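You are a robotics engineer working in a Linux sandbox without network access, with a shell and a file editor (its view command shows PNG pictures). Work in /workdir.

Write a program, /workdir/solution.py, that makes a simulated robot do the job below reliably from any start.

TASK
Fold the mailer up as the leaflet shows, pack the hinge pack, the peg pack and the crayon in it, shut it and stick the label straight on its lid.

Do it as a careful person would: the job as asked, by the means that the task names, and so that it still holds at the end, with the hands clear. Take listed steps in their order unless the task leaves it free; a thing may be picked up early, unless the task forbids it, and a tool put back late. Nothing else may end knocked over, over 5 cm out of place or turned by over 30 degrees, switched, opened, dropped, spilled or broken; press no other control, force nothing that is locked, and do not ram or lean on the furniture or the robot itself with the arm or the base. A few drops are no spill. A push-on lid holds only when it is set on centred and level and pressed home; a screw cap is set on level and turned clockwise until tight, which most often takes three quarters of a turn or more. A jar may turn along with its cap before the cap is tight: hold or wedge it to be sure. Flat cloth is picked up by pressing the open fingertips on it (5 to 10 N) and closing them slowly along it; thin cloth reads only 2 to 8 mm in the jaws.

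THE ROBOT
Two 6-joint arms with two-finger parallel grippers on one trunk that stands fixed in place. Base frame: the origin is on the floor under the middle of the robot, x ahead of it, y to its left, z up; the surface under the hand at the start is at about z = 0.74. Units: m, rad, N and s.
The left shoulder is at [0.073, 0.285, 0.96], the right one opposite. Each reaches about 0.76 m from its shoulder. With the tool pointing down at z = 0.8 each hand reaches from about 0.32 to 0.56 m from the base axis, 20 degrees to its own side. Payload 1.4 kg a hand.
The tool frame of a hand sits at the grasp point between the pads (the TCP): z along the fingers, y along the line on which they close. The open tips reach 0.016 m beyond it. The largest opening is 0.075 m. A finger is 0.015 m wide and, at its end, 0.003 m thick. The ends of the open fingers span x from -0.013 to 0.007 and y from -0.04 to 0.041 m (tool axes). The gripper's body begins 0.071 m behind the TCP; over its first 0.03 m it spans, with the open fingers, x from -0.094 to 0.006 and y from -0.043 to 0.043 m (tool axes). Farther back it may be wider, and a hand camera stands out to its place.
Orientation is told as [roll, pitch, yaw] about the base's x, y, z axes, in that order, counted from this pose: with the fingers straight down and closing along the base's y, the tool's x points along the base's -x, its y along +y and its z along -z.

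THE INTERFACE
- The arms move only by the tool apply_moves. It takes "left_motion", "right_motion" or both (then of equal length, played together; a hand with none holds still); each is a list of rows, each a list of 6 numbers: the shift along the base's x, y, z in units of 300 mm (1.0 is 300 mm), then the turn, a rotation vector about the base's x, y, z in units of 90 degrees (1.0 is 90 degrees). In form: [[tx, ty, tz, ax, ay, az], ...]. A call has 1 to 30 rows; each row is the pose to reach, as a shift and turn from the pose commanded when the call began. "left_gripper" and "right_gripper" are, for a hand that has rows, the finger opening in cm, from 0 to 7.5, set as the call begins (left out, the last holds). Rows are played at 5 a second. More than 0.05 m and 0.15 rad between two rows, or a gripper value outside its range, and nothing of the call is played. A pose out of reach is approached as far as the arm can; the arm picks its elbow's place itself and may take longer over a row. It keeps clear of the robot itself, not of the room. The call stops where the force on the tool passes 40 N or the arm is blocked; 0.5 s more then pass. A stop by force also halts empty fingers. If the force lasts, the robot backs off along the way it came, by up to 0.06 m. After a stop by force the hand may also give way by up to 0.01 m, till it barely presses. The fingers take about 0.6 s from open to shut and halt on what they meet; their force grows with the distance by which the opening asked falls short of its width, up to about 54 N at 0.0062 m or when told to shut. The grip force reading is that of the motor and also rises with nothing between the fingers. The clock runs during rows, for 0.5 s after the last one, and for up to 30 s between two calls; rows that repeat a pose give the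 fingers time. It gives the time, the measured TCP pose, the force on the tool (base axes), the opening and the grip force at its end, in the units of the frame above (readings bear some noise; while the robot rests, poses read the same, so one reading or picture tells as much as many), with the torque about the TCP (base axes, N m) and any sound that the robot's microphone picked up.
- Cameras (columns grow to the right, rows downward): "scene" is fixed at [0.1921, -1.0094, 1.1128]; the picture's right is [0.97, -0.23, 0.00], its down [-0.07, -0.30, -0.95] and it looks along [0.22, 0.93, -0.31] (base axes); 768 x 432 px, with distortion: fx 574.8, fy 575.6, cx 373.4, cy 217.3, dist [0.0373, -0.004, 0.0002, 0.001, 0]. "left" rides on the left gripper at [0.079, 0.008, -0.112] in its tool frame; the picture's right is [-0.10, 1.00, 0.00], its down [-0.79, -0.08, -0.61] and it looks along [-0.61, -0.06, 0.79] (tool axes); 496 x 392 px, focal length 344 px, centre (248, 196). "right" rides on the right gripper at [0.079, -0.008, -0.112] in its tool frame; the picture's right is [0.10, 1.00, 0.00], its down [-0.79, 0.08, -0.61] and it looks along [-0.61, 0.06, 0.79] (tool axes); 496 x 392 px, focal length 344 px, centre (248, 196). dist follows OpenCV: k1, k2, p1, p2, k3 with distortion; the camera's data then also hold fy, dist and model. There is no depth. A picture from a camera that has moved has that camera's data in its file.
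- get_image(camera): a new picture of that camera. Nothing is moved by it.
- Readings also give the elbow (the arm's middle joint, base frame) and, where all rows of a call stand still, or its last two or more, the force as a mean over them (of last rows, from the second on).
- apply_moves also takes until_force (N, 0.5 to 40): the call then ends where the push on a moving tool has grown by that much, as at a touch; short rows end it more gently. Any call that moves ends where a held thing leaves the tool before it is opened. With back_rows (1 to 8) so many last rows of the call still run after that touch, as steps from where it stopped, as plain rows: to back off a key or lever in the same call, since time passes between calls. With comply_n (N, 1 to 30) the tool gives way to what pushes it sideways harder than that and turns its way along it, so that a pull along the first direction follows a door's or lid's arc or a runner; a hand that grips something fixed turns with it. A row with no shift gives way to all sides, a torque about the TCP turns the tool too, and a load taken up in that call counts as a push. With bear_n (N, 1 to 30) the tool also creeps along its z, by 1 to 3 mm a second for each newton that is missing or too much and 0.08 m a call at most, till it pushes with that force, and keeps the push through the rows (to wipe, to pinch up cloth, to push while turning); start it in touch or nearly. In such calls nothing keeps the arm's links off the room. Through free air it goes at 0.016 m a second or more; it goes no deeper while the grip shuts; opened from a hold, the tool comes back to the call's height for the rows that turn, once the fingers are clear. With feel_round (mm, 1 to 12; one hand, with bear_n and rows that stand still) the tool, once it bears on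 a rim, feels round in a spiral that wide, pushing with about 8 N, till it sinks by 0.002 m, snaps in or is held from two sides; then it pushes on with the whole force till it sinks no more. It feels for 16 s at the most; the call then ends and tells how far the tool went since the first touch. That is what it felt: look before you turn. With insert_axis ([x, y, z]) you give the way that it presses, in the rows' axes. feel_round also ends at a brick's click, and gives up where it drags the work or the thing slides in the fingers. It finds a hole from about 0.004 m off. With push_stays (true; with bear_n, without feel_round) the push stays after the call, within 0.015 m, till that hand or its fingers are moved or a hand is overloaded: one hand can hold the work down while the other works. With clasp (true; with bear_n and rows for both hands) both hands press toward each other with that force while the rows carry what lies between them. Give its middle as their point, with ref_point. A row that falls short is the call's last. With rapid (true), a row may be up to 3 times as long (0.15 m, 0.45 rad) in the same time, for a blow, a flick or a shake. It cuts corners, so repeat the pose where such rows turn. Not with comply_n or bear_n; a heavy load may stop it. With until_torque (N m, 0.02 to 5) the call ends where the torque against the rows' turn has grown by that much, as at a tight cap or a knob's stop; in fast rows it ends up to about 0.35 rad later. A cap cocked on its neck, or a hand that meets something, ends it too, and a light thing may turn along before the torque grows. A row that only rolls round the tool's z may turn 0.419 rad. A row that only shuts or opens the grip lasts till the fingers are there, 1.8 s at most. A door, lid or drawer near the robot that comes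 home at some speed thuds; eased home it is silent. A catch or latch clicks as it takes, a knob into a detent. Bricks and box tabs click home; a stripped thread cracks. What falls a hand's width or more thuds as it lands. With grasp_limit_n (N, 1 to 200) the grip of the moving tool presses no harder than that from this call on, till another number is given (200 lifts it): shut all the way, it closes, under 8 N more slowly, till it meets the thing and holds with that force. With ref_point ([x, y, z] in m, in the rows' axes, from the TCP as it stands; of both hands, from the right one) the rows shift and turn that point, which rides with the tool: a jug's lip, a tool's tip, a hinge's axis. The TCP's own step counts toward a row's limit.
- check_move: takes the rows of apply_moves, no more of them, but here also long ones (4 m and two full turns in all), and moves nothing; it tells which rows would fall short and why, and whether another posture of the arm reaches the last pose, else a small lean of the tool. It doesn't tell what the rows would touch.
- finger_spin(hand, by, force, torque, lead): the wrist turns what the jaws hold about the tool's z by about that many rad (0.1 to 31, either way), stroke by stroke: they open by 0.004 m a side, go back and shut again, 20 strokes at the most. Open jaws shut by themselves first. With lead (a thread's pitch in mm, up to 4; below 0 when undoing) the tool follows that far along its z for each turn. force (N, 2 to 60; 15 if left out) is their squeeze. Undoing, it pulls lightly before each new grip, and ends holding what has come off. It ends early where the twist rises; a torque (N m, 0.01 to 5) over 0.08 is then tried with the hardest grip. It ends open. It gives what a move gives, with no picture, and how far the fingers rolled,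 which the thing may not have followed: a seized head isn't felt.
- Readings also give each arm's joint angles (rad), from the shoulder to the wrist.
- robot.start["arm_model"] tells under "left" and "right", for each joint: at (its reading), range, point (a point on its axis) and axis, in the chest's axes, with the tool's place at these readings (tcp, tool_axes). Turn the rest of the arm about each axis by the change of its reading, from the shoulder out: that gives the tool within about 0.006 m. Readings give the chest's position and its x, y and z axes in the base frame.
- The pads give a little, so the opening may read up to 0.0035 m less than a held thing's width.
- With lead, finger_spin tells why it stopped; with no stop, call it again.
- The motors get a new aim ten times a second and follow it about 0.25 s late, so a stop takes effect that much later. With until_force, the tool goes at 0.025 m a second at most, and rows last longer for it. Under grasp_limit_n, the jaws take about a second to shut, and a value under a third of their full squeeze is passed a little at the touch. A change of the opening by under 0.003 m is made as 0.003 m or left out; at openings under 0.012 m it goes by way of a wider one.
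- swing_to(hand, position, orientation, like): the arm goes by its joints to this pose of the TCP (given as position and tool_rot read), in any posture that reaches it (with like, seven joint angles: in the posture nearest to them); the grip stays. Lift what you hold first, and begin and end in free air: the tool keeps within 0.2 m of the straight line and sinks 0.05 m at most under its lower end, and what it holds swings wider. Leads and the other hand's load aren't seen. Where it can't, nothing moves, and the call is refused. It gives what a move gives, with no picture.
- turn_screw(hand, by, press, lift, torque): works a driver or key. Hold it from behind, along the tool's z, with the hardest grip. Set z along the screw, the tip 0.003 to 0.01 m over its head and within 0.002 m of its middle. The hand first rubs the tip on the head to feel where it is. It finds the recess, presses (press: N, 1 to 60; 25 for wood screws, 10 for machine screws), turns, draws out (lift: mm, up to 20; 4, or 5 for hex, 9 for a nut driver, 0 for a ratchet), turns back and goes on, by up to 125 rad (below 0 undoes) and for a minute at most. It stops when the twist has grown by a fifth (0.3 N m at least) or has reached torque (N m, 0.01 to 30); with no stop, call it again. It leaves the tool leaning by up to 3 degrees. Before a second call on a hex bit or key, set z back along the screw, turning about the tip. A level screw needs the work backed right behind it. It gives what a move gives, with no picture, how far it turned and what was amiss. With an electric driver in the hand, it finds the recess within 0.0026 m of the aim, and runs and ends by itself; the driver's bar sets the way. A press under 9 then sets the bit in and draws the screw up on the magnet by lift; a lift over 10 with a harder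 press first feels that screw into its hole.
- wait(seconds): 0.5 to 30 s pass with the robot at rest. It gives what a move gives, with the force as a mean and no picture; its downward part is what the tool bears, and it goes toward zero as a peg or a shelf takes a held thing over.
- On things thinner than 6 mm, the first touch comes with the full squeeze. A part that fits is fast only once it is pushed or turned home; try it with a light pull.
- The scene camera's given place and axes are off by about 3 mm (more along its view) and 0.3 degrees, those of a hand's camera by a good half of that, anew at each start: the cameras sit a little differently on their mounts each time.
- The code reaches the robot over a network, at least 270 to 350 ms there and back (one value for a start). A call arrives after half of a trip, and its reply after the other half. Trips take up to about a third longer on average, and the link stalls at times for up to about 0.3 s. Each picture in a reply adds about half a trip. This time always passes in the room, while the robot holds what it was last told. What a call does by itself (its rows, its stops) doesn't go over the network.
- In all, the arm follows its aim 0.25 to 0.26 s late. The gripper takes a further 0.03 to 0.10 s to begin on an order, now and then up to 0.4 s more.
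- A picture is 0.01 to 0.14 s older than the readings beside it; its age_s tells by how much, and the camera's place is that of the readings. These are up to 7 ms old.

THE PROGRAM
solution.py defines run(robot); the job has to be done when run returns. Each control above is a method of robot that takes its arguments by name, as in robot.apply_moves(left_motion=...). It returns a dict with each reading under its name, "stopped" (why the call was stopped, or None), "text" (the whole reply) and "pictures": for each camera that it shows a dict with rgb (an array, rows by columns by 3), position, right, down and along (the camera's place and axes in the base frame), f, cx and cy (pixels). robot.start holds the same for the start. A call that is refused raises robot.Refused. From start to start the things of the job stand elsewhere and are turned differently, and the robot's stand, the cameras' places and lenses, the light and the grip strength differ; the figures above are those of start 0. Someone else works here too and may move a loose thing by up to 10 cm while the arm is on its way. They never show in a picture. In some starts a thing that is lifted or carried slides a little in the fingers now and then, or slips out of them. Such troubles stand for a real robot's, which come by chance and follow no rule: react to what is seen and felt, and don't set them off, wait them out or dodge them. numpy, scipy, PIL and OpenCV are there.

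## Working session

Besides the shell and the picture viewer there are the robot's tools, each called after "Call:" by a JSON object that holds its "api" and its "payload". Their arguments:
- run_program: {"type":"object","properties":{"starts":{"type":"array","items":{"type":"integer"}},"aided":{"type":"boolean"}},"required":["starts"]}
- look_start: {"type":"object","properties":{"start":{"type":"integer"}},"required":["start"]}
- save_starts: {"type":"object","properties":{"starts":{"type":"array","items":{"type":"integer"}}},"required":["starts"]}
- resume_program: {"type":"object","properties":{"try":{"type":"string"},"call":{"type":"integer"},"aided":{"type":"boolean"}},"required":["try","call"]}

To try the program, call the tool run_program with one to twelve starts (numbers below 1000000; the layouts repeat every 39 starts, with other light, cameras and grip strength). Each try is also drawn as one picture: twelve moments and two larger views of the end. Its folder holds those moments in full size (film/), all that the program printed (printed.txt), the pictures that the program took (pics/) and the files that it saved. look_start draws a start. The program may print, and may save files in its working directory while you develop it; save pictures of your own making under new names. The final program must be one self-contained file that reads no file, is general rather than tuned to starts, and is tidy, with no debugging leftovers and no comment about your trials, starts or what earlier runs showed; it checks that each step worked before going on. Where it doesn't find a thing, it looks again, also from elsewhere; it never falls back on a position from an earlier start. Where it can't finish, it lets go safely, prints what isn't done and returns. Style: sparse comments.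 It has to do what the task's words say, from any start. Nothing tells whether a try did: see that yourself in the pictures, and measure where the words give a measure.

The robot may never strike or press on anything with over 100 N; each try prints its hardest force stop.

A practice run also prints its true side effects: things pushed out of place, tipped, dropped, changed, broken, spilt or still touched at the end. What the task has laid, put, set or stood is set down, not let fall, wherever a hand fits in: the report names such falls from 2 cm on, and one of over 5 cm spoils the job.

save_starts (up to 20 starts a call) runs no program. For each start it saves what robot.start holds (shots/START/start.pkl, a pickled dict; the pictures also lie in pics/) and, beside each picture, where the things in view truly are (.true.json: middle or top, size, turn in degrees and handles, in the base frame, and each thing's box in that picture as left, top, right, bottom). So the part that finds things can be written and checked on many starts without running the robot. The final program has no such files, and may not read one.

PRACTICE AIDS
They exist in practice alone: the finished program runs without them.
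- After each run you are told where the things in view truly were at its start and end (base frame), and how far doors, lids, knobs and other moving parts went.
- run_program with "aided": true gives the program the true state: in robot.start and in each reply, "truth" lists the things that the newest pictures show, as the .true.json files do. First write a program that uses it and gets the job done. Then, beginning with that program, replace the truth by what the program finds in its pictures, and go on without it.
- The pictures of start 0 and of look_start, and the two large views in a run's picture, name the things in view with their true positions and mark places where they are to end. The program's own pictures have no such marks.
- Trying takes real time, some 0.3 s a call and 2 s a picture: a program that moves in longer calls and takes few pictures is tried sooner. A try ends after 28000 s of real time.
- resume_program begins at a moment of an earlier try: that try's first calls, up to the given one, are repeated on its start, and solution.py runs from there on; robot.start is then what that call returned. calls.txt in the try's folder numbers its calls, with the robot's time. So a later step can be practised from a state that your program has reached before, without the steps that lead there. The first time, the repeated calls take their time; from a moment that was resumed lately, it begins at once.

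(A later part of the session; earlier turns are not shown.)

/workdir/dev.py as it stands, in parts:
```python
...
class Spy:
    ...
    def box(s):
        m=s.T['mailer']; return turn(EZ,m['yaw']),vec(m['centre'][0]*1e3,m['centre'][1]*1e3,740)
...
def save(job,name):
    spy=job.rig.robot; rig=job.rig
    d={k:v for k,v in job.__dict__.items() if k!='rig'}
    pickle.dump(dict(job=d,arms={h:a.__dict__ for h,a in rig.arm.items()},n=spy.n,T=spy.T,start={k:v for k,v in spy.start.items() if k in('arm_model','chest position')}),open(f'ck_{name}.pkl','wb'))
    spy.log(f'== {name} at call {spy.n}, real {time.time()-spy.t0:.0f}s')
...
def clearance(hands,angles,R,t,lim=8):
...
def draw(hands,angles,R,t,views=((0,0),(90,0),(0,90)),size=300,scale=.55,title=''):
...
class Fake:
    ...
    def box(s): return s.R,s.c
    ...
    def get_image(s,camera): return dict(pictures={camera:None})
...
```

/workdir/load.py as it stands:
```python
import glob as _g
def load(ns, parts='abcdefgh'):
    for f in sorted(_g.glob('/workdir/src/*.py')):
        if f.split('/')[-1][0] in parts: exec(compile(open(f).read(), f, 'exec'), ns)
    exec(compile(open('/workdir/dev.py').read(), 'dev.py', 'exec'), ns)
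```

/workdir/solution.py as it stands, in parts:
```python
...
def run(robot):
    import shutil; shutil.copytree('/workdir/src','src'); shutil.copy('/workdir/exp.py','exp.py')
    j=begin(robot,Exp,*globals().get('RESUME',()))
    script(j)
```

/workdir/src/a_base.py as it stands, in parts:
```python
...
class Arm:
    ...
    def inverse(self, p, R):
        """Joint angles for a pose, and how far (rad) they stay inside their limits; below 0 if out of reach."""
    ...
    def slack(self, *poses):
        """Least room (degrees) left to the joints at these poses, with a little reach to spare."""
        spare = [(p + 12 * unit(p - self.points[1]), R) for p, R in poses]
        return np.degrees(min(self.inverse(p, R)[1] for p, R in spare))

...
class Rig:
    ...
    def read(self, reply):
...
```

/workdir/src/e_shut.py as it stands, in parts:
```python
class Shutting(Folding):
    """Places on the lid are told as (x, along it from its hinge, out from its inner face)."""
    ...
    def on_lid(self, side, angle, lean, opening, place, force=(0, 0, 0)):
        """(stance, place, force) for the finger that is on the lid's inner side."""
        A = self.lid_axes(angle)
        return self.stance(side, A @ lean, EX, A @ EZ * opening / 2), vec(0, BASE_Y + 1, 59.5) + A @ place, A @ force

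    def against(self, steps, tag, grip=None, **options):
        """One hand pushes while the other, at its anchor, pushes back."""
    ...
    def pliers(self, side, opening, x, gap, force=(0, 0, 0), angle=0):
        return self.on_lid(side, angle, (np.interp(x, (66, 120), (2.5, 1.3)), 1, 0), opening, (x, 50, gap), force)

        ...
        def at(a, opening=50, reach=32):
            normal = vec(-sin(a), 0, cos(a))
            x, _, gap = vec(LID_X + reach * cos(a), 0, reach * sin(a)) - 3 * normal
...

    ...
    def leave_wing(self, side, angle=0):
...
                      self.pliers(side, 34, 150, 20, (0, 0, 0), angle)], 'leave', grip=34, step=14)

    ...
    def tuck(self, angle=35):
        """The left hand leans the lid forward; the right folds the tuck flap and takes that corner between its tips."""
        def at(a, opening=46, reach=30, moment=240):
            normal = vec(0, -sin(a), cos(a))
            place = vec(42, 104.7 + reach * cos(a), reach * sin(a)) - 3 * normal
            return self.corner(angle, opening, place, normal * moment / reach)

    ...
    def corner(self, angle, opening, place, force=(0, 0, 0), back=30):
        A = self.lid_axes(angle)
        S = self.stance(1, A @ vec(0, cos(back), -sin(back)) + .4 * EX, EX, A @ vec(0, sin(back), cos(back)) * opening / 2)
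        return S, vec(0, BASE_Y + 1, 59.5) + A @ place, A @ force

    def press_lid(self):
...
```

```bash
cd /workdir; cat src/e_shut.py; cat dev.py; cat exp.py; cat solution.py; cat lg
```

```text
class Shutting(Folding):
    """Places on the lid are told as (x, along it from its hinge, out from its inner face)."""

    @staticmethod
    def lid_axes(angle):
        return np.column_stack([EX, (0, -sin(angle), cos(angle)), (0, -cos(angle), -sin(angle))])

    def on_lid(self, side, angle, lean, opening, place, force=(0, 0, 0)):
        """(stance, place, force) for the finger that is on the lid's inner side."""
        A = self.lid_axes(angle)
        return self.stance(side, A @ lean, EX, A @ EZ * opening / 2), vec(0, BASE_Y + 1, 59.5) + A @ place, A @ force

    def against(self, steps, tag, grip=None, **options):
        """One hand pushes while the other, at its anchor, pushes back."""
        hand = steps[0][0].hand
        other = HANDS[hand == 'left']
        own = [S(*place, force) for S, place, force in steps]
        back = [self.rig.arm[other].loaded(*self.anchor, -S.axes @ force - 3 * EZ, S.origin + S.axes @ place)
                for S, place, force in steps]
        return self.go(tag, None if grip is None else {hand: grip}, **{hand: own, other: back}, **options)

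    def pliers(self, side, opening, x, gap, force=(0, 0, 0), angle=0):
        return self.on_lid(side, angle, (np.interp(x, (66, 120), (2.5, 1.3)), 1, 0), opening, (x, 50, gap), force)

    def hold_lid(self, side):
        S, place, _ = self.pliers(side, 0, 62, 0)
        self.run(S, S(*place + vec(95, 0, 50)), 'beside', grip=40, grasp_limit_n=200)
        self.run(S, S(*place), 'around', step=20, rest=1)
        self.run(S, S.arm.aim, 'pinch', grip=0)
        self.anchor = S(*place)

    def wing(self, side):
        """Sweeps a wing forward with one finger, then squeezes it flat on the lid, and holds on."""
        def at(a, opening=50, reach=32):
            normal = vec(-sin(a), 0, cos(a))
            x, _, gap = vec(LID_X + reach * cos(a), 0, reach * sin(a)) - 3 * normal
            return self.pliers(side, opening, x, gap, normal * 140 / reach)

        self.against([self.pliers(side, 50, 165, 0), self.pliers(side, 50, 160, -20), self.pliers(side, 50, 122, -18)],
                     'behind', grip=50, step=25)
        self.against([at(a) for a in (10, 30, 55, 80, 105, 132)], 'sweep', step=10)
        self.against([self.pliers(side, 26, 65, 20, (-1.5, 0, -1))], 'close', grip=26, step=8)
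        self.against([self.pliers(side, 6, 66, 4.5)], 'close', grip=0, step=8)
        S, place, _ = self.pliers(side, 6, 66, 4.5)
        return S(*place)

    def leave_wing(self, side, angle=0):
        self.against([self.pliers(side, 34, 70, 27, (-2, 0, 0), angle), self.pliers(side, 34, 90, 27, (0, 0, 0), angle),
                      self.pliers(side, 34, 150, 20, (0, 0, 0), angle)], 'leave', grip=34, step=14)

    def wings(self):
        self.hold_lid(-1)
        self.anchor = self.wing(1)
        S, place, _ = self.pliers(-1, 0, 165, 0)
        self.run(S, [S.arm.aim] * 2 + [S(*place)], 'off', grip=50)
        self.anchor = self.wing(-1)
        self.leave_wing(1)

    def tuck(self, angle=35):
        """The left hand leans the lid forward; the right folds the tuck flap and takes that corner between its tips."""
        def at(a, opening=46, reach=30, moment=240):
            normal = vec(0, -sin(a), cos(a))
            place = vec(42, 104.7 + reach * cos(a), reach * sin(a)) - 3 * normal
            return self.corner(angle, opening, place, normal * moment / reach)

        path = [self.pliers(-1, 6, 66, 4.5, angle=a) for a in np.linspace(0, angle, 6)[1:]]
        self.run(path[0][0], [S(*place, -7 * EZ) for S, place, _ in path], 'lean', step=12, rest=1)
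        self.anchor = path[-1][0](*path[-1][1])
        self.against([self.corner(angle, 50, place) for place in ((130, 140, -25), (42, 170, -35), (42, 146, -14))],
                     'behind', grip=50, step=25)
        for a, reach in ((10, 42), (30, 42), (55, 40), (80, 36), (100, 33), (115, 31)):
            self.against([at(a, 50, reach, 320)], 'sweep', step=10)
        self.against([at(122, 31, moment=0)], 'close', grip=31, step=10)
        S, place, _ = at(122, 31, moment=0)
        self.anchor = S(*place)
        self.leave_wing(-1, angle)
        path = [self.corner(a, 31, (42, 91.5, 27)) for a in np.linspace(angle, 72, 6)[1:]]
        self.run(S, [S(*place, -3 * EZ) for S, place, _ in path], 'lower', step=10, rest=2)

    def corner(self, angle, opening, place, force=(0, 0, 0), back=30):
        A = self.lid_axes(angle)
        S = self.stance(1, A @ vec(0, cos(back), -sin(back)) + .4 * EX, EX, A @ vec(0, sin(back), cos(back)) * opening / 2)
        return S, vec(0, BASE_Y + 1, 59.5) + A @ place, A @ force

    def press_lid(self):
        def at(angle, back, opening, force):
            S, place, _ = self.corner(angle, -opening, (42, 78, -1.5), back=back)
            return S(*place, -force * EZ)

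        S = self.stance(1, EZ)
        self.run(S, at(73, 48, 44, 3), 'open', grip=44, step=10, rest=1)
        self.run(S, at(77, 60, 58, 4), 'open', grip=58, step=10, rest=1)
        for a, force in ((83, 5), (88, 6), (90, 10), (90, 16)):
            self.run(S, at(a, a - 15, 58, force), 'press', step=8, rest=1)
        self.run(S, at(90, 75, 58, 0), 'ease', step=10, rest=1)
        self.run(S, at(84, 69, 58, 0), 'ease', step=10, rest=1)
        self.run(S, at(60, 45, 58, 0), 'ease', step=10, rest=1)
# development hooks: exec'd after the src parts
import os, pickle, time, glob
np.set_printoptions(precision=1, suppress=True, linewidth=220)
SHORT = {'front wall':'front','back wall':'back','lid':'lid','tuck flap':'tuck','outer wall':'outer','wall top':'top','inner wall':'inner','lid wing':'wing','front ear':'front ear','back ear':'back ear'}
def tname(n):
    w = n.split()[1:]
    if w[0] in HANDS: return (SHORT[' '.join(w[1:])], -1 if w[0]=='left' else 1)
    return SHORT[' '.join(w)]
def abbr(k): return k[0].upper() if isinstance(k,str) else ''.join(w[0] for w in k[0].split())+'LR'[k[1]>0]
class Spy:
    """wraps the robot: logs, keeps truth"""
    def __init__(s, robot, n=0):
        s.r=robot; s.start=robot.start; s.Refused=robot.Refused; s.n=n; s.T={}; s.seen=[]; s.tag=''; s.job=None
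        s.f=open('log.txt','a'); s.rec=open('rec.pkl','ab'); s.note(robot.start); s.t0=time.time()
    def log(s,*a): print(*a,file=s.f,flush=True)
    def note(s,r):
        t=r.get('truth') or []
        if isinstance(t,dict): t=t['things']
        s.seen=[x['name'] for x in t]
        for x in t: s.T[x['name']]=x
    def angles(s): return {tname(n):x['now'] for n,x in s.T.items() if n.startswith('mailer') and 'now' in x}
    def box(s):
        m=s.T['mailer']; return turn(EZ,m['yaw']),vec(m['centre'][0]*1e3,m['centre'][1]*1e3,740)
    def state(s):
        if 'mailer' not in s.T: return ''
        m=s.T['mailer']
        return ('' if 'mailer' in s.seen else '?')+f"M{m['centre'][0]*1e3:.0f},{m['centre'][1]*1e3:.0f},{m['yaw']:.0f}"+(f"t{m['tilt']}" if m.get('tilt') else '')+' '+' '.join(abbr(tname(n))+('' if n in s.seen else '?')+f"={x['now']:.0f}" for n,x in s.T.items() if n.startswith('mailer') and 'now' in x and abs(x['now'])>1.9)
    def __getattr__(s,name):
        f=getattr(s.r,name)
        def call(**k):
            r=f(**k); s.n+=1; s.note(r); j=s.job
            d=dict(n=s.n,name=name,tag=s.tag,T=dict(s.T),seen=s.seen,r={x:y for x,y in r.items() if x not in('pictures','text','truth')})
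            if j is not None: d['aim']={h:a.aim for h,a in j.rig.arm.items()}; d['box']=(j.R,j.t)
            if name=='get_image':
                pickle.dump(dict(d,pic=r['pictures'][k['camera']],last={x:y for x,y in j.rig.reply.items() if x not in('pictures','text','truth')}),open(f"p{s.n:03d}_{k['camera']}.pkl",'wb'))
                s.log(s.n,'img',k['camera'],s.state())
            else:
                out=[]
                for h in HANDS:
                    if h+'_motion' not in k or j is None: continue
                    R=Rotation.from_euler('xyz',r[h+'_tool_rot']).as_matrix()@TOOL_DOWN; p=np.array(r[h+'_position'])*1e3
                    a=j.rig.arm[h].aim; I=lambda v:','.join(f'{x:.0f}' for x in v)
                    out.append(f"{h[0].upper()}({I(j.R.T@(p+R@TIP-j.t))}) d({I(j.R.T@(p+R@TIP-a[0]-a[1]@TIP))}) F({I(j.R.T@r[h+'_force'])}) g{r[h+'_gripper_width']*1e3:.0f}")
                extra=[f'{x}: {r[x]}'[:160] for x in r if x not in KNOWN and not x.startswith('stopped') and 'allow' not in x and 'mean' not in x]
                s.log(s.n,s.tag,f"t{r['t']:.0f}",*out,(r['stopped'] or '')[:90],*extra,s.state())
                pickle.dump(d,s.rec); s.rec.flush()
            s.tag=''
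            return r
        return call
KNOWN={'stopped','stops so far','text','t','chest position','chest axes','pictures','truth','arm_model'}|{h+'_'+x for h in HANDS for x in('position','tool_rot','force','wrist_torque','gripper_width','grasp_force','joint angles','elbow')}
def save(job,name):
    spy=job.rig.robot; rig=job.rig
    d={k:v for k,v in job.__dict__.items() if k!='rig'}
    pickle.dump(dict(job=d,arms={h:a.__dict__ for h,a in rig.arm.items()},n=spy.n,T=spy.T,start={k:v for k,v in spy.start.items() if k in('arm_model','chest position')}),open(f'ck_{name}.pkl','wb'))
    spy.log(f'== {name} at call {spy.n}, real {time.time()-spy.t0:.0f}s')
def begin(robot,cls,run=None,name=None,n=None):
    if run is None:
        spy=Spy(robot); job=cls(spy); spy.job=job; return job
    c=pickle.load(open(f'/workdir/runs/{run}/ck_{name}.pkl','rb'))
    spy=Spy(robot,c['n']); spy.start=dict(robot.start,**c['start']); spy.T=dict(c['T'],**spy.T)
    job=cls(spy); spy.job=job; job.__dict__.update(c['job'])
    for h,a in job.rig.arm.items(): a.__dict__.update(c['arms'][h])
    if n: spy.n=n; job.rig.read(robot.start); [setattr(a,'aim',(a.p,a.R)) for a in job.rig.arm.values()]
    return job

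# ---- hand geometry, for the dry run and the viewer
FINGER=np.array([(7,16),(-3,16),(-13,3),(-40,-24),(-60,-40),(-90,-55),(-94,-71),(6,-71)],float)
def thick(z): return np.interp(z,[-71,-65,-5,16],[27,27,6,3])
def boxpts(x0,x1,y0,y1,z0,z1): return np.array([(x,y,z) for x in(x0,x1) for y in(y0,y1) for z in(z0,z1)],float)
def hand_parts(w):
    parts={}
    for sg in(-1,1):
        for nm,idx in (('tip',[0,1,2,-1]),('fin',None)):
            F=np.array([(7,16),(-3,16),(-13,3),(-21,-5),(7,-5)],float) if nm=='tip' else np.array([(7,-5),(-21,-5),(-40,-24),(-60,-40),(-60,-71),(6,-71)],float)
            parts[nm+'-+'[sg>0]]=np.array([(x,sg*min(w/2+t,43),z) for x,z in F for t in(0,thick(z))])
    parts['body']=boxpts(-94,6,-43,43,-101,-60)
    parts['motor']=boxpts(-72,-15,-29,29,-190,-90); parts['wrist']=boxpts(-125,-60,-29,29,-200,-140)
    parts['boom']=boxpts(-15,80,-6,6,-128,-116); parts['cam']=boxpts(74,104,-20,20,-136,-106)
    return parts
def hull_dist(A,B):
    from scipy.optimize import nnls
    M=(A[:,None]-B[None]).reshape(-1,3); W=1e4
    x,_=nnls(np.vstack([M.T,np.full(len(M),W)]),np.r_[0,0,0,W],maxiter=2000); return np.linalg.norm(M.T@x)
def panel_pts(angles,R,t):
    return {k:(np.c_[np.array(PANELS[k][3],float),np.full(len(PANELS[k][3]),1.5)]@Q.T+u)@R.T+t for k,(Q,u) in fold(angles).items()}
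def world_parts(p,R,w): return {k:v@R.T+p for k,v in hand_parts(w).items()}
def near(A,B,lim):
    ca,cb=A.mean(0),B.mean(0)
    if np.linalg.norm(ca-cb)>np.linalg.norm(A-ca,axis=1).max()+np.linalg.norm(B-cb,axis=1).max()+lim: return 99
    return hull_dist(A,B)
PLATFORM=boxpts(-200,163,-450,450,770,858)
def clearance(hands,angles,R,t,lim=8):
    H={h:world_parts(*x) for h,x in hands.items()}; P=panel_pts(angles,R,t); out={}
    for h in H:
        for k,A in H[h].items():
            if A[:,2].min()-740<lim and k[:3] not in('tip',): out[f'{h[0]}.{k}/table']=A[:,2].min()-740
            d=near(A,PLATFORM,20)
            if d<20: out[f'{h[0]}.{k}/platform']=d
            for n,B in P.items():
                if k[:3] in('tip','fin') and B[:,2].max()<745: continue
                d=near(A,B,lim)-1.5
                if d<lim: out[f'{h[0]}.{k}/{abbr(n)}']=d
    if len(H)==2:
        for k,A in H['left'].items():
            for k2,B in H['right'].items():
                d=near(A,B,20)
                if d<20: out[f'l.{k}/r.{k2}']=d
    return out
def draw(hands,angles,R,t,views=((0,0),(90,0),(0,90)),size=300,scale=.55,title=''):
    from scipy.spatial import ConvexHull
    faces=[(v,(110,160,205) if isinstance(k,str) else (130,190,225)) for k,v in panel_pts(angles,R,t).items()]
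    for h,x in hands.items():
        for k,A in world_parts(*x).items():
            c=ConvexHull(A,qhull_options='QJ')
            for sx,e in zip(c.simplices,c.equations): faces.append((A[sx],tuple(int(v*(.65+.35*abs(e[:3]@unit([.3,.5,.8])))) for v in((220,110,110) if h=='left' else (110,190,110)))))
    ims=[]
    for az,el in views:
        Q=R@turn(EZ,az); fwd=Q@vec(0,cos(el),-sin(el)); right=Q@EX; up=np.cross(right,fwd)
        im=np.full((size,size,3),255,np.uint8); c0=t+R@vec(0,20,0 if el>60 else 110)
        for v,col in sorted(faces,key=lambda f:-(f[0]@fwd).mean()+(1e4*-1 if f[0][:,2].max()<744 and el>0 else 0)):
            uv=np.round((np.c_[(v-c0)@right,-(v-c0)@up]*scale+size/2)*8).astype(np.int32)
            cv2.fillPoly(im,[uv],col,cv2.LINE_AA,3)
            if len(v)>3: cv2.polylines(im,[uv],True,(0,0,90),1,cv2.LINE_AA,3)
        ims.append(im)
    im=np.hstack(ims); cv2.putText(im,title,(3,12),0,.45,(0,0,0),1); return im
class Fake:
    class Refused(Exception): pass
    def __init__(s,start,c=(345,0,-90)):
        S=pickle.load(open(f'/workdir/shots/{start}/start.pkl','rb')); s.start=S; s.t=0
        s.arm={h:Arm(S['arm_model'][h],vec(0,0,960)) for h in HANDS}
        s.pose={h:(np.array(S[h+'_position'])*1e3,Rotation.from_euler('xyz',S[h+'_tool_rot']).as_matrix()@TOOL_DOWN) for h in HANDS}
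        s.w={h:75. for h in HANDS}; s.R=turn(EZ,c[2]); s.c=vec(c[0],c[1],740); s.angles={}; s.tag=''; s.ims=[]; s.n=0; s.check=True; s.Tt={}
    def log(s,*a):
        if 'level' not in a[0]: print(*a)
    def box(s): return s.R,s.c
    def state(s): return ""
    def hands(s): return {h:(*s.pose[h],s.w[h]) for h in HANDS}
    def reply(s):
        r=dict(s.start,t=s.t); del r['arm_model']
        for h in HANDS:
            p,R=s.pose[h]; r[h+'_position']=p/1e3; r[h+'_tool_rot']=Rotation.from_matrix(R@TOOL_DOWN).as_euler('xyz'); r[h+'_gripper_width']=s.w[h]/1e3; r[h+'_force']=[0,0,28]
        return r
    def apply_moves(s,**k):
        p0=dict(s.pose); worst={}; marg={}; s.n+=1
        for h in HANDS: s.w[h]=k.get(h+'_gripper',s.w[h]/10)*10
        N=len(k.get('left_motion') or k['right_motion'])
        for i in range(N):
            for h in HANDS:
                if h+'_motion' not in k: continue
                row=np.array(k[h+'_motion'][i]); s.pose[h]=(p0[h][0]+row[:3]*300,expm(row[3:]*np.pi/2)@p0[h][1])
                marg[h]=min(marg.get(h,9),s.arm[h].inverse(*s.pose[h])[1])
            if s.check:
                for x,d in clearance(s.hands(),s.angles,s.R,s.c).items(): worst[x]=min(worst.get(x,99),d)
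        s.t+=N*.2+.85
        print(s.n,s.tag,f't{s.t:.0f}',' '.join(f'{h[0]}:{np.degrees(m):.0f}' for h,m in marg.items()),' '.join(f'{x}={d:.0f}' for x,d in worst.items())); s.tag=''
        return s.reply()
    def wait(s,seconds): s.t+=seconds; return s.reply()
    def get_image(s,camera): return dict(pictures={camera:None})
    def snap(s,title='',**k): s.ims.append(draw(s.hands(),s.angles,s.R,s.c,title=title,**k))
def sheet(ims,out,cols=2):
    ims=list(ims)
    while len(ims)%cols: ims.append(np.full_like(ims[0],255))
    cv2.imwrite(out,np.vstack([np.hstack(ims[i:i+cols]) for i in range(0,len(ims),cols)]))
class Exp(Shutting): pass
RESUME=('040_start25','packed')
def script(j):
    r=j.rig.robot
    j.wings(); r.get_image(camera='right')
    save(j,'pliers')
    j.tuck(); r.get_image(camera='scene'); save(j,'corner')
    j.press_lid(); r.get_image(camera='scene')
import sys; sys.path.insert(0,'/workdir')
from load import load; load(globals())
exec(open('/workdir/exp.py').read())
def run(robot):
    import shutil; shutil.copytree('/workdir/src','src'); shutil.copy('/workdir/exp.py','exp.py')
    j=begin(robot,Exp,*globals().get('RESUME',()))
    script(j)
#!/bin/bash
# lg run [from line] [cols]; hides the walls that are locked
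for d in /workdir/runs/$1*; do echo $d; tail -n +${2:-1} $d/log.txt | sed -E 's/stopped in row [0-9]+ \([a-z]+ hand\): the held thing left the tool; the commanded pose is now the( measured one)?/LEFT/g' | if [ -z "$ALL" ]; then sed -E 's/ (t|i|o|fe|be)[LR]\??=(8[5-9]|9[0-5])//g'; else cat; fi | cut -c1-${3:-220}; done
```

```bash
cd /workdir; ./lg 044 1 240; ls runs/044_start25/pics runs/044_start25/film
```

```text
/workdir/runs/044_start25
203 beside t462 L(-156,54,160) d(1,-1,1) F(2,-3,-1) g39  M396,13,-99 F?=89 B?=89
204 around t464 L(-63,54,107) d(-1,-1,-2) F(-0,1,-0) g39  M396,13,-99 F=89 B=89
205 pinch t465 L(-63,54,110) d(-1,-1,0) F(1,1,-0) g2  M394,13,-99 F=89 B=90 L=2
206 behind t469 L(-64,54,108) d(6,5,19) F(2,-1,3) g2 R(121,97,115) d(-1,-1,6) F(-0,0,1) g50  M394,13,-99 F?=89 B=90
207 sweep t473 L(-60,54,109) d(-8,18,17) F(-3,1,3) g2 R(66,62,119) d(4,-7,-2) F(1,-1,-0) g50  M395,11,-99 F?=89 B=90 L=2 wR=154
208 close t475 L(-61,55,109) d(0,9,16) F(-1,1,3) g2 R(63,51,116) d(1,-2,1) F(1,1,1) g26  M396,11,-99 F?=89 B?=90 wR=155
209 close t476 L(-62,55,109) d(6,4,17) F(0,0,1) g2 R(65,50,115) d(-1,-3,5) F(2,-1,3) g6  M395,11,-100 F?=89 B?=90 L=2 wR=172
210 off t478 L(-164,54,110) d(1,-1,0) F(1,-4,0) g50  M396,12,-100 F?=89 B=90 L=3 wR=172
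211 behind t480 L(-123,97,106) d(-1,-2,-4) F(-2,4,0) g50 R(65,51,114) d(-10,5,26) F(-0,-1,4) g6  M397,12,-100 F?=89 B=90 L=3 wR=172
212 sweep t484 L(-64,57,114) d(-4,-7,-4) F(-1,-3,-1) g50 R(63,48,115) d(2,22,21) F(4,1,4) g6  M398,12,-100 F?=89 wL=136 B?=90 L=3 wR=172
213 close t485 L(-63,49,109) d(-2,-2,-4) F(-2,2,0) g26 R(63,50,114) d(-5,10,21) F(3,-0,7) g6  M399,13,-101 F?=89 wL=141 B?=90 L=3 wR=172
214 close t487 L(-66,53,109) d(0,-0,-0) F(0,-2,0) g6 R(64,50,114) d(-10,3,24) F(1,-1,5) g6  M396,13,-100 F?=89 wL=172 B?=90 L=3 wR=172
215 leave t489 L(-66,54,108) d(9,4,19) F(1,-1,3) g5 R(148,51,110) d(-2,-1,1) F(0,-0,0) g34  M397,11,-98 F?=89 wL=172 B=91 L=2 wR=103
216 img right M397,11,-98 F?=89 wL=172 B=91 L=2 wR=103
== pliers at call 216, real 81s
217 lean t492 L(-67,25,92) d(7,18,25) F(1,2,4) g5  M397,11,-97t1 F?=89 wL=172 B=91 L=35 wR=103
218 behind t495 L(-67,25,93) d(3,3,7) F(1,-0,2) g5 R(41,9,195) d(-1,1,6) F(-2,2,1) g50  M397,13,-97 F=89 wL=172 B=91 L=36 wR=103
219 sweep t497 L(-70,26,95) d(8,-19,-17) F(1,-3,-1) g5 R(44,-16,174) d(-10,27,18) F(-0,4,4) g50  M397,14,-97 F=89 wL=172 B=91 L=34 wR=103 T=18
220 sweep t499 L(-69,26,95) d(-1,-12,-23) F(1,-2,-0) g5 R(44,-23,161) d(-13,20,19) F(-0,3,5) g50  M397,15,-97t1 F=89 wL=172 B=91 L=34 wR=103 T=38
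221 sweep t500 L(-67,24,96) d(-9,-2,-24) F(-0,-2,-0) g5 R(46,-23,144) d(-12,7,19) F(1,-0,4) g50  M397,14,-97t1 F=89 wL=172 B=91 L=33 wR=103 T=60
222 sweep t502 L(-65,22,98) d(-16,12,-20) F(-2,2,-1) g5 R(48,-15,127) d(-8,-12,11) F(0,-3,4) g50  M398,12,-96t2 F=89 wL=172 B=91 L=33 wR=103 T=87
223 sweep t503 L(-61,19,100) d(-17,23,-10) F(-1,7,-0) g5 R(53,-1,117) d(1,-26,-0) F(2,-5,1) g50  M398,8,-93t3 F?=89 wL=172 B=91 L=31 wR=103 T=110
224 sweep t505 L(-60,18,99) d(-19,33,-1) F(-1,5,-0) g5 R(54,7,115) d(6,-39,-8) F(1,-6,1) g50  M401,7,-91t3 F?=89 wL=172 B=91 L=31 wR=103 T=116
225 close t506 L(-65,21,96) d(6,-1,10) F(-1,-0,2) g5 R(51,2,122) d(9,6,2) F(1,2,1) g30 LEFT M399,11,-90t1 F?=89 wL=172 B=91 L=35 wR=103 T=116
226  t508 L(-66,21,95) d(5,-1,9) F(-1,1,0) g5 R(50,2,121) d(8,6,1) F(2,1,2) g29  M399,11,-90t1 F?=89 wL=172 B=91 L=35 wR=103 T=115
227 leave t510 L(-147,22,97) d(3,-2,-2) F(0,-2,0) g34 R(50,-4,117) d(-10,10,13) F(-0,1,3) g30  M399,11,-91 F=90 wL=103 B?=91 L=39 wR=103 T=109
228 lower t514 R(43,-22,84) d(-8,14,24) F(1,-1,7) g30  M402,13,-91 F=90 wL=103 B?=91 L=60 wR=103 T=104
229 img scene M402,13,-91 F=90 wL=103 B?=91 L=60 wR=103 T=104
== corner at call 229, real 142s
230 open t516 R(47,-39,69) d(-5,8,7) F(0,-0,1) g44  M402,13,-91 F=90 wL=103 B?=91 L=73 wR=103 T=66
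231 open t517 R(46,-47,66) d(-8,12,11) F(0,0,1) g58  M401,13,-91 F=90 wL=103 B?=91 L=75 wR=103 T=66
232 press t519 R(48,-51,56) d(-10,13,11) F(-0,0,1) g58  M400,12,-91 F=90 wL=103 B?=91 L=82 wR=103 T=65
233 press t520 R(48,-52,52) d(-13,15,17) F(1,0,4) g58  M400,12,-91 F=90 wL=103 B?=91 L=85 wR=103 T=57
234 press t522 R(48,-53,50) d(-26,26,29) F(2,-1,11) g58  M400,12,-91 F=91 wL=103 B?=91 L=86 wR=103 T=50
235 press t524 R(50,-52,48) d(-45,44,43) F(2,-2,16) g58  M400,12,-91 F=91 wL=103 B?=91 L=87 wR=103 T=43
236 ease t527 R(45,-50,52) d(3,1,-1) F(1,-1,1) g58  M400,12,-91 F=91 wL=103 B?=91 L=85 wR=103 T=52
237 ease t528 R(43,-48,61) d(1,2,-0) F(1,0,1) g58  M400,12,-91 F=91 wL=103 B?=91 L=79 wR=103 T=52
238 ease t530 R(43,-40,89) d(1,-1,-3) F(-0,-0,0) g58  M400,12,-91 F=91 wL=103 B?=91 L=62 wR=103 T=58
239 img scene M400,12,-91 F=91 wL=103 B?=91 L=62 wR=103 T=58
runs/044_start25/film:
00_457s.png
01_458s.png
02_458s.png
03_484s.png
04_484s.png
05_510s.png
06_510s.png
07_514s.png
08_514s.png
09_530s.png
10_530s.png
11_531s.png

runs/044_start25/pics:
251_scene.json
251_scene.png
266_right.json
266_right.png
280_scene.json
280_scene.png
290_scene.json
290_scene.png
```

View /workdir/runs/044_start25/film.png

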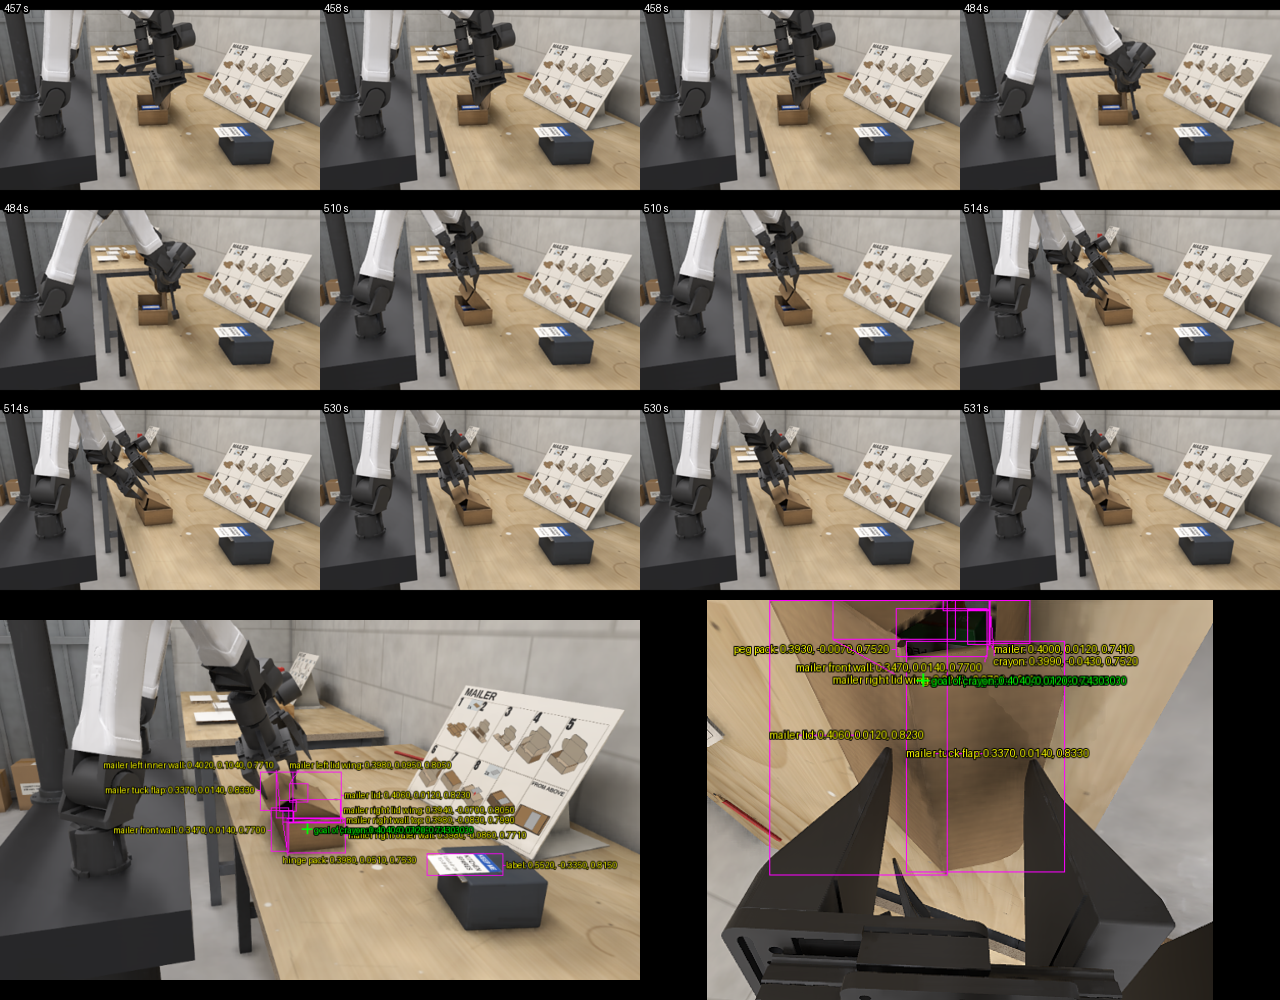

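```bash
cd /workdir; python - <<'E'
import re
s=open('src/e_shut.py').read()
a=s.index("        for a, reach in ((10, 42)"); b=s.index("    def corner(")
s=s[:a]+'''        for a, reach in ((10, 42), (30, 42), (55, 40), (80, 36), (100, 33)):
            self.against([at(a, 50, reach, 320)], 'sweep', step=10)
        S, place, _ = at(118, 30, 33, 0)
        self.against([(S, place, -3 * EZ)], 'close', grip=19, grasp_limit_n=22, step=6)
        self.anchor = S(*place)
        self.leave_wing(-1, angle)
        path = [self.corner(a, 28, (42, 91.5, 26)) for a in np.linspace(angle, 76, 6)[1:]]
        self.run(S, [S(*place, -4.5 * EZ) for S, place, _ in path], 'lower', step=10, rest=2)

'''+s[b:]
open('src/e_shut.py','w').write(s)
E
cat > exp.py <<'E'
class Exp(Shutting): pass
RESUME=('044_start25','pliers')
def script(j):
    r=j.rig.robot
    j.tuck(); r.get_image(camera='scene'); save(j,'corner')
    j.press_lid(); r.get_image(camera='scene')
E
```

```text
(no output)
```

Call:
{"api": "resume_program", "payload": {"try": "044_start25", "call": 216, "aided": true}}

```text
start 25: the program ran to its end; ended at 530 s after 22 calls; force stops 0; side effects: none; picture: runs/045_start25/film.png
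truly, at the start (base frame, m): mailer middle [0.401, -0.025, 0.741], turned -102.0 degrees; hinge pack middle [0.4, 0.317, 0.75], turned -66.0 degrees; mailer inside top [0.405, -0.026, 0.743], turned -102.0 degrees; peg pack middle [0.509, 0.283, 0.749], turned 38.0 degrees; crayon middle [0.332, -0.349, 0.749], turned -53.0 degrees; label middle [0.552, -0.335, 0.815], turned -100.0 degrees; mailer right wall top middle [0.368, -0.182, 0.741], turned to 0.0 degrees (shut 90.0, open 0.0); mailer right inner wall middle [0.361, -0.213, 0.741], turned to 0.0 degrees (shut 90.0, open 0.0); mailer left front ear middle [0.346, 0.108, 0.741], turned to -0.0 degrees (shut 90.0, open 0.0); mailer right outer wall middle [0.375, -0.15, 0.741], turned to -0.0 degrees (shut 90.0, open 0.0); mailer right back ear middle [0.456, -0.158, 0.741], turned to 0.0 degrees (shut 90.0, open 0.0); mailer right front ear middle [0.297, -0.124, 0.741], turned to -0.0 degrees (shut 90.0, open 0.0); mailer left outer wall middle [0.428, 0.099, 0.741], turned to -0.0 degrees (shut 90.0, open 0.0); mailer left wall top middle [0.435, 0.131, 0.741], turned to 0.0 degrees (shut 90.0, open 0.0); mailer front wall middle [0.32, -0.008, 0.741], turned to 0.0 degrees (shut 90.0, open 0.0); mailer left inner wall middle [0.441, 0.162, 0.741], turned to 0.0 degrees (shut 90.0, open 0.0)
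truly, at the end (base frame, m): mailer middle [0.398, 0.011, 0.741], turned -92.0 degrees; hinge pack middle [0.395, 0.048, 0.753], turned -1.0 degrees; mailer inside top [0.402, 0.011, 0.743], turned -92.0 degrees; peg pack middle [0.389, -0.008, 0.752], turned 3.0 degrees; label middle [0.552, -0.335, 0.815], turned -100.0 degrees; mailer lid middle [0.398, 0.011, 0.797], turned to 91.5 degrees (shut 90.0, open 0.0); mailer front wall middle [0.343, 0.013, 0.77], turned to 89.3 degrees (shut 90.0, open 0.0); mailer tuck flap middle [0.346, 0.013, 0.769], turned to 88.0 degrees (shut 90.0, open 0.0); mailer left wall top middle [0.401, 0.106, 0.799], turned to 93.5 degrees (shut 90.0, open 0.0); mailer right wall top middle [0.394, -0.084, 0.799], turned to 91.9 degrees (shut 90.0, open 0.0); mailer left outer wall middle [0.401, 0.11, 0.771], turned to 89.5 degrees (shut 90.0, open 0.0); mailer left inner wall middle [0.401, 0.102, 0.771], turned to 85.8 degrees (shut 90.0, open 0.0); mailer left lid wing middle [0.402, 0.093, 0.777], turned to 103.3 degrees (shut 90.0, open 0.0); mailer right outer wall middle [0.394, -0.087, 0.771], turned to 89.5 degrees (shut 90.0, open 0.0); mailer back wall middle [0.451, 0.009, 0.771], turned to 91.0 degrees (shut 90.0, open 0.0); label feeder middle [0.59, -0.342, 0.777], turned -100.0 degrees
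truly, parts that move: mailer right wall top turns from 90 (shut) to 0 (open) degrees: 0 at the start, 0 to 92 on the way, 91.9 at the end; mailer right inner wall turns from 90 (shut) to 0 (open) degrees: 0 at the start, 0 to 87.4 on the way, 87.4 at the end; mailer left front ear turns from 90 (shut) to 0 (open) degrees: -0 at the start, -0 to 89.5 on the way, 89.5 at the end; mailer right outer wall turns from 90 (shut) to 0 (open) degrees: -0 at the start, -0 to 89.5 on the way, 89.5 at the end; mailer right back ear turns from 90 (shut) to 0 (open) degrees: 0 at the start, 0 to 0 on the way, 0 at the end; mailer right front ear turns from 90 (shut) to 0 (open) degrees: -0 at the start, -0 to -0 on the way, -0 at the end; mailer left outer wall turns from 90 (shut) to 0 (open) degrees: -0 at the start, -0 to 89.5 on the way, 89.5 at the end; mailer left wall top turns from 90 (shut) to 0 (open) degrees: 0 at the start, 0 to 93.6 on the way, 93.5 at the end
```

```bash
cd /workdir; ./lg 045 1 240
```

```text
/workdir/runs/045_start25
217 lean t492 L(-66,26,92) d(7,19,25) F(-1,2,4) g5  M397,11,-97t1 F?=89 wL=172 B=91 L=36 wR=103
218 behind t495 L(-68,26,92) d(3,4,7) F(-0,1,3) g5 R(42,9,194) d(-0,1,5) F(-1,0,-0) g50  M398,13,-97 F=89 wL=172 B=91 L=36 wR=103
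219 sweep t497 L(-72,27,94) d(6,-18,-18) F(0,-3,0) g5 R(43,-17,173) d(-11,26,17) F(-1,5,4) g50  M399,16,-96 F=89 wL=172 B=91 L=34 wR=103 T=21
220 sweep t499 L(-71,26,95) d(-2,-12,-23) F(-0,-1,0) g5 R(44,-23,160) d(-13,19,18) F(-1,2,4) g50  M399,16,-96t1 F=89 wL=172 B=91 L=34 wR=103 T=38
221 sweep t500 L(-68,25,96) d(-10,-1,-24) F(-1,-1,-1) g5 R(45,-23,144) d(-13,7,19) F(-1,0,5) g50  M399,16,-96t1 F=89 wL=172 B=91 L=34 wR=103 T=59
222 sweep t502 L(-67,22,96) d(-18,12,-22) F(-3,5,0) g5 R(47,-15,130) d(-9,-12,15) F(0,-3,4) g50  M398,15,-94t1 F=90 wL=172 B=91 L=33 wR=103 T=79
223 sweep t504 L(-61,18,99) d(-18,22,-11) F(-1,3,0) g5 R(53,-1,117) d(1,-26,0) F(2,-4,1) g50  M398,8,-92t2 F?=90 wL=172 B=91 L=32 wR=103 T=108
224 close t506 L(-66,19,94) d(0,-6,-5) F(-0,-1,-1) g5 R(49,-4,118) d(1,9,10) F(3,0,4) g33  M394,10,-92 F?=90 wL=172 B=91 L=34 wR=103 T=116
225 leave t508 L(-147,22,96) d(3,-2,-3) F(1,-1,-1) g34 R(49,-10,118) d(-11,8,16) F(0,-0,2) g20  M397,11,-92 F=90 wL=104 B?=91 L=43 wR=103 T=116
226 lower t511 R(50,-33,74) d(-5,7,26) F(1,-0,3) g18 LEFT M397,11,-92 F=89 wL=103 B?=91 L=72 wR=103 T=102
227  t513 L(-149,23,97) d(1,-1,-2) F(1,1,-0) g34 R(48,-34,59) d(-6,6,12) F(1,-1,3) g18  M398,11,-92 F=90 wL=103 B?=91 L=80 wR=103 T=98
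228 img scene M398,11,-92 F=90 wL=103 B?=91 L=80 wR=103 T=98
== corner at call 228, real 60s
229 open t515 R(53,-48,60) d(2,-0,-3) F(-0,-0,1) g44  M398,11,-92 F=90 wL=103 B?=91 L=81 wR=103 T=97
230 open t516 R(53,-56,59) d(-1,3,3) F(0,-0,0) g58  M398,11,-92 F=90 wL=103 B?=91 L=82 wR=103 T=97
231 press t518 R(54,-57,53) d(-4,7,7) F(1,-1,2) g58  M398,11,-92 F=89 wL=103 B?=91 L=86 wR=103 T=94
232 press t519 R(53,-58,45) d(-8,9,10) F(0,1,1) g58  M398,11,-92 F=89 wL=103 B?=91 L=91 wR=103 T=89
233 press t521 R(54,-58,43) d(-20,21,22) F(2,-2,8) g58  M398,11,-92 F=89 wL=103 B?=91 L=92 wR=103 T=88
234 press t523 R(55,-59,42) d(-40,38,37) F(0,-2,16) g58  M398,11,-92 F=89 wL=103 B?=91 L=92 wR=103 T=88
235 ease t526 R(44,-52,50) d(2,-1,-3) F(1,-0,-0) g58  M398,11,-92 F=89 wL=103 B?=91 L=92 wR=103 T=88
236 ease t527 R(45,-51,58) d(3,-0,-4) F(-1,-0,-1) g58  M398,11,-92 F=89 wL=103 B?=91 L=92 wR=103 T=88
237 ease t529 R(43,-40,88) d(1,-1,-4) F(0,-1,-1) g58  M398,11,-92 F=89 wL=103 B?=91 L=92 wR=103 T=88
238 img scene M398,11,-92 F=89 wL=103 B?=91 L=92 wR=103 T=88
```

```bash
cd /workdir
python - <<'E'
s=open('src/e_shut.py').read()
s=s.replace("(x, 50, gap), force)","(x, 57, gap), force)")
a=s.index("        S, place, _ = at(118"); b=s.index("    def corner(")
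s=s[:a]+'''        S, place, _ = at(118, 30, 33, 0)
        self.against([(S, place, -3 * EZ)], 'close', grip=19, grasp_limit_n=14, step=6)
        arc = np.linspace(angle, 66, 6)[1:]
        holder = [self.pliers(-1, 6, 66, 4.5, angle=a) for a in arc]
        presser = [self.corner(a, 30, (42, 90.5, 27)) for a in (*arc, 72, 78)]
        self.go('lower', step=10, rest=1, left=[S(*place) for S, place, _ in holder],
                right=[S(*place, -4.5 * EZ) for S, place, _ in presser[:-2]])
        away = [self.pliers(-1, 14, x, gap, angle=66) for x, gap in ((66, 10), (95, 10), (150, 0))]
        self.go('leave', grip={'left': 14}, step=14, left=[holder[-1][0](*place + A @ EZ * 0) for _, place, A in []] or [
            holder[-1][0](*place) for _, place, _ in away])
        self.run(S, [S(*place, -4.5 * EZ) for S, place, _ in presser[-2:]], 'lower', step=10, rest=1)

'''+s[b:]
s=s.replace("left=[holder[-1][0](*place + A @ EZ * 0) for _, place, A in []] or [\n            holder[-1][0](*place) for _, place, _ in away])","left=[holder[-1][0](*place) for _, place, _ in away])")
open('src/e_shut.py','w').write(s)
E
cat > /tmp/d1.py <<'E'
import sys; sys.path.insert(0,'/workdir')
from load import load; load(globals())
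for c in ((400,10,-92),(360,0,-90),(410,-30,-95),(370,30,-85)):
    f=Fake(25,c); j=Shutting(f); j.R,j.t=f.box(); f.check=False
    print(c,[ (a,round(j.rig.arm['left'].slack((lambda S,p,_:S(*p))(*j.pliers(-1,6,66,4.5,angle=a))))) for a in (0,20,35,50,60,66)],
      [ (a,round(j.rig.arm['left'].slack(j.pliers(-1,6,66,4.5,angle=a)[0](*j.pliers(-1,6,150,0,angle=a)[1])))) for a in (50,60,66)])
f=Fake(25,(400,10,-92)); j=Shutting(f); j.R,j.t=f.box()
ang={'front':90,'back':90,'lid':66,'tuck':116,('wing',-1):172,('wing',1):103}
for s in(-1,1):
    for k in('outer','top','inner','front ear','back ear'): ang[k,s]=90
S,p,_=j.pliers(-1,6,66,4.5,angle=66); S2,p2,_=j.corner(66,30,(42,90.5,27))
H={'left':(*S(*p),6),'right':(*S2(*p2),30)}
print({k:round(v) for k,v in clearance(H,ang,j.R,j.t).items()})
cv2.imwrite('/workdir/v/d.png',draw(H,ang,j.R,j.t,size=420,scale=.8))
E
python /tmp/d1.py
```

```text
(400, 10, -92) [(0, 21), (20, 25), (35, 28), (50, 24), (60, 5), (66, -5)] [(50, 17), (60, 16), (66, 14)]
(360, 0, -90) [(0, 24), (20, 29), (35, 26), (50, 10), (60, -9), (66, -20)] [(50, 18), (60, 8), (66, -9)]
(410, -30, -95) [(0, 22), (20, 27), (35, 30), (50, 28), (60, 11), (66, 1)] [(50, 20), (60, 20), (66, 12)]
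(370, 30, -85) [(0, 23), (20, 29), (35, 23), (50, 7), (60, -14), (66, -26)] [(50, 15), (60, 6), (66, -12)]
{'l.tip-/L': 3, 'l.tip-/wL': -1, 'l.fin-/L': 3, 'l.fin-/T': -1, 'l.fin-/wL': 1, 'l.tip+/L': 0, 'l.tip+/wL': 0, 'l.fin+/L': 0, 'l.fin+/T': 1, 'l.fin+/wL': 0, 'r.tip-/L': -1, 'r.fin-/L': 7, 'r.tip+/T': -1, 'r.fin+/T': 6}
```

View /workdir/v/d.png

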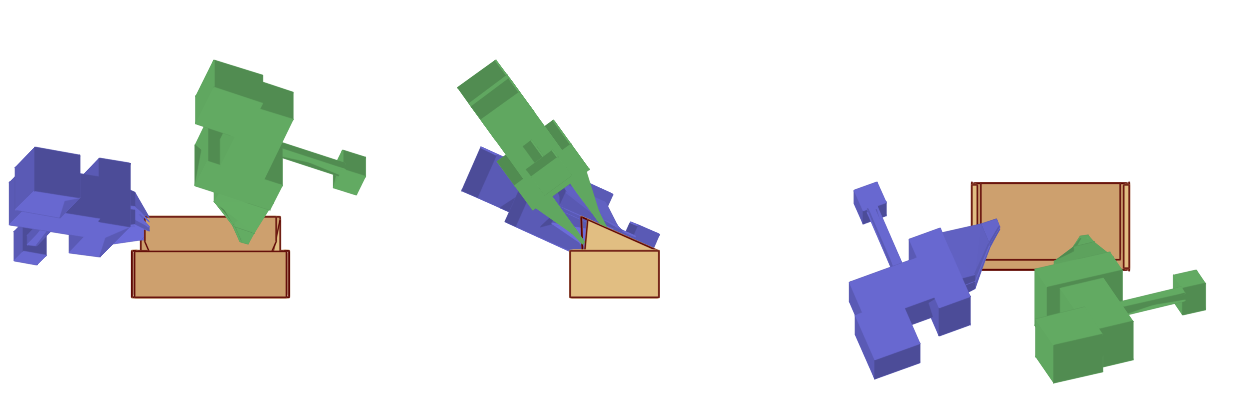

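```bash
cd /workdir; cat > /tmp/d1.py <<'E'
import sys; sys.path.insert(0,'/workdir')
from load import load; load(globals())
f=Fake(25,(400,10,-92)); j=Shutting(f); A=j.rig.arm['left']; print(np.degrees(A.limits).round().tolist())
for c in ((400,10,-92),(360,0,-90),(430,-30,-90),(430,-50,-100),(400,-40,-105),(400,-40,-80),(450,-30,-90)):
    f=Fake(25,c); j=Shutting(f); j.R,j.t=f.box(); f.check=False
    for lean in (2.5,5,20):
        S,p,_=j.on_lid(-1,66,(lean,1,0),6,(66,52,4.5)); q,m=A.inverse(*S(*p))
        S0,p0,_=j.on_lid(-1,0,(lean,1,0),6,(66,52,4.5))
        print(c,lean,np.degrees(q).round(),round(np.degrees(m)),'L0',round(A.slack(S0(*p0))))
    print('   right',[round(j.rig.arm['right'].slack((lambda S,p,_:S(*p))(*j.corner(a,30,(42,90,27))))) for a in (35,66,78)],
      [round(j.rig.arm['right'].slack((lambda S,p,_:S(*p))(*j.corner(35,50,pl)))) for pl in ((130, 140, -25), (42, 170, -35))],
      [round(j.rig.arm[HAND[s]].slack((lambda S,p,_:S(*p))(*j.pliers(s,50,x,g)))) for s in (-1,1) for x,g in ((165,0),(122,-18),(66,4))])
E
python /tmp/d1.py
```

```text
[[-148.0, 173.0], [-88.0, 118.0], [2.0, 175.0], [-88.0, 88.0], [2.0, 178.0], [-118.0, 118.0]]
(400, 10, -92) 2.5 [ 15.  48. 151. -94.  34. -81.] -6 L0 21
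(400, 10, -92) 5 [ 10.  52. 145. -93.  19. -80.] -5 L0 11
(400, 10, -92) 20 [  8.  57. 138. -98.   9. -74.] -10 L0 4
   right [48, 45, 36] [31, 23] [28, 34, 21, 36, 37, 24]
(360, 0, -90) 2.5 [  22.   53.  160. -109.   42.  -77.] -21 L0 24
(360, 0, -90) 5 [  15.   56.  154. -109.   26.  -76.] -21 L0 14
(360, 0, -90) 20 [  12.   60.  148. -113.   15.  -70.] -25 L0 8
   right [51, 36, 28] [33, 27] [33, 37, 23, 33, 37, 23]
(430, -30, -90) 2.5 [ 22.  49. 143. -90.  43. -77.] -2 L0 24
(430, -30, -90) 5 [ 17.  54. 137. -91.  28. -75.] -3 L0 15
(430, -30, -90) 20 [ 14.  58. 131. -96.  17. -70.] -8 L0 10
   right [44, 42, 32] [25, 19] [36, 37, 24, 24, 28, 21]
(430, -50, -100) 2.5 [ 21.  49. 134. -76.  32. -82.] 12 L0 21
(430, -50, -100) 5 [ 17.  54. 127. -76.  18. -81.] 12 L0 11
(430, -50, -100) 20 [ 15.  79.  70. 130.  -8. 105.] -42 L0 3
   right [49, 41, 33] [31, 24] [8, -57, 21, 35, 37, 23]
(400, -40, -105) 2.5 [ 19.  47. 137. -74.  25. -86.] 14 L0 20
(400, -40, -105) 5 [ 16.  74.  85. 134. -12.  91.] -46 L0 9
(400, -40, -105) 20 [ 14.  81.  75. 147.  -2.  81.] -59 L0 1
   right [53, 40, 34] [36, 29] [2, -57, 20, 37, 38, 27]
(400, -40, -80) 2.5 [  34.   51.  153. -105.   64.  -72.] -17 L0 33
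(400, -40, -80) 5 [  27.   56.  149. -109.   48.  -71.] -21 L0 26
(400, -40, -80) 20 [  23.   60.  145. -112.   35.  -68.] -24 L0 13
   right [43, 34, 23] [21, 18] [39, 41, 32, 5, 10, 20]
(450, -30, -90) 2.5 [ 21.  49. 139. -85.  42. -77.] 3 L0 24
(450, -30, -90) 5 [ 16.  54. 133. -87.  27. -75.] 1 L0 15
(450, -30, -90) 20 [ 14.  59. 127. -91.  16. -70.] -3 L0 10
   right [41, 46, 35] [22, 15] [31, 33, 24, 19, 23, 21]
```

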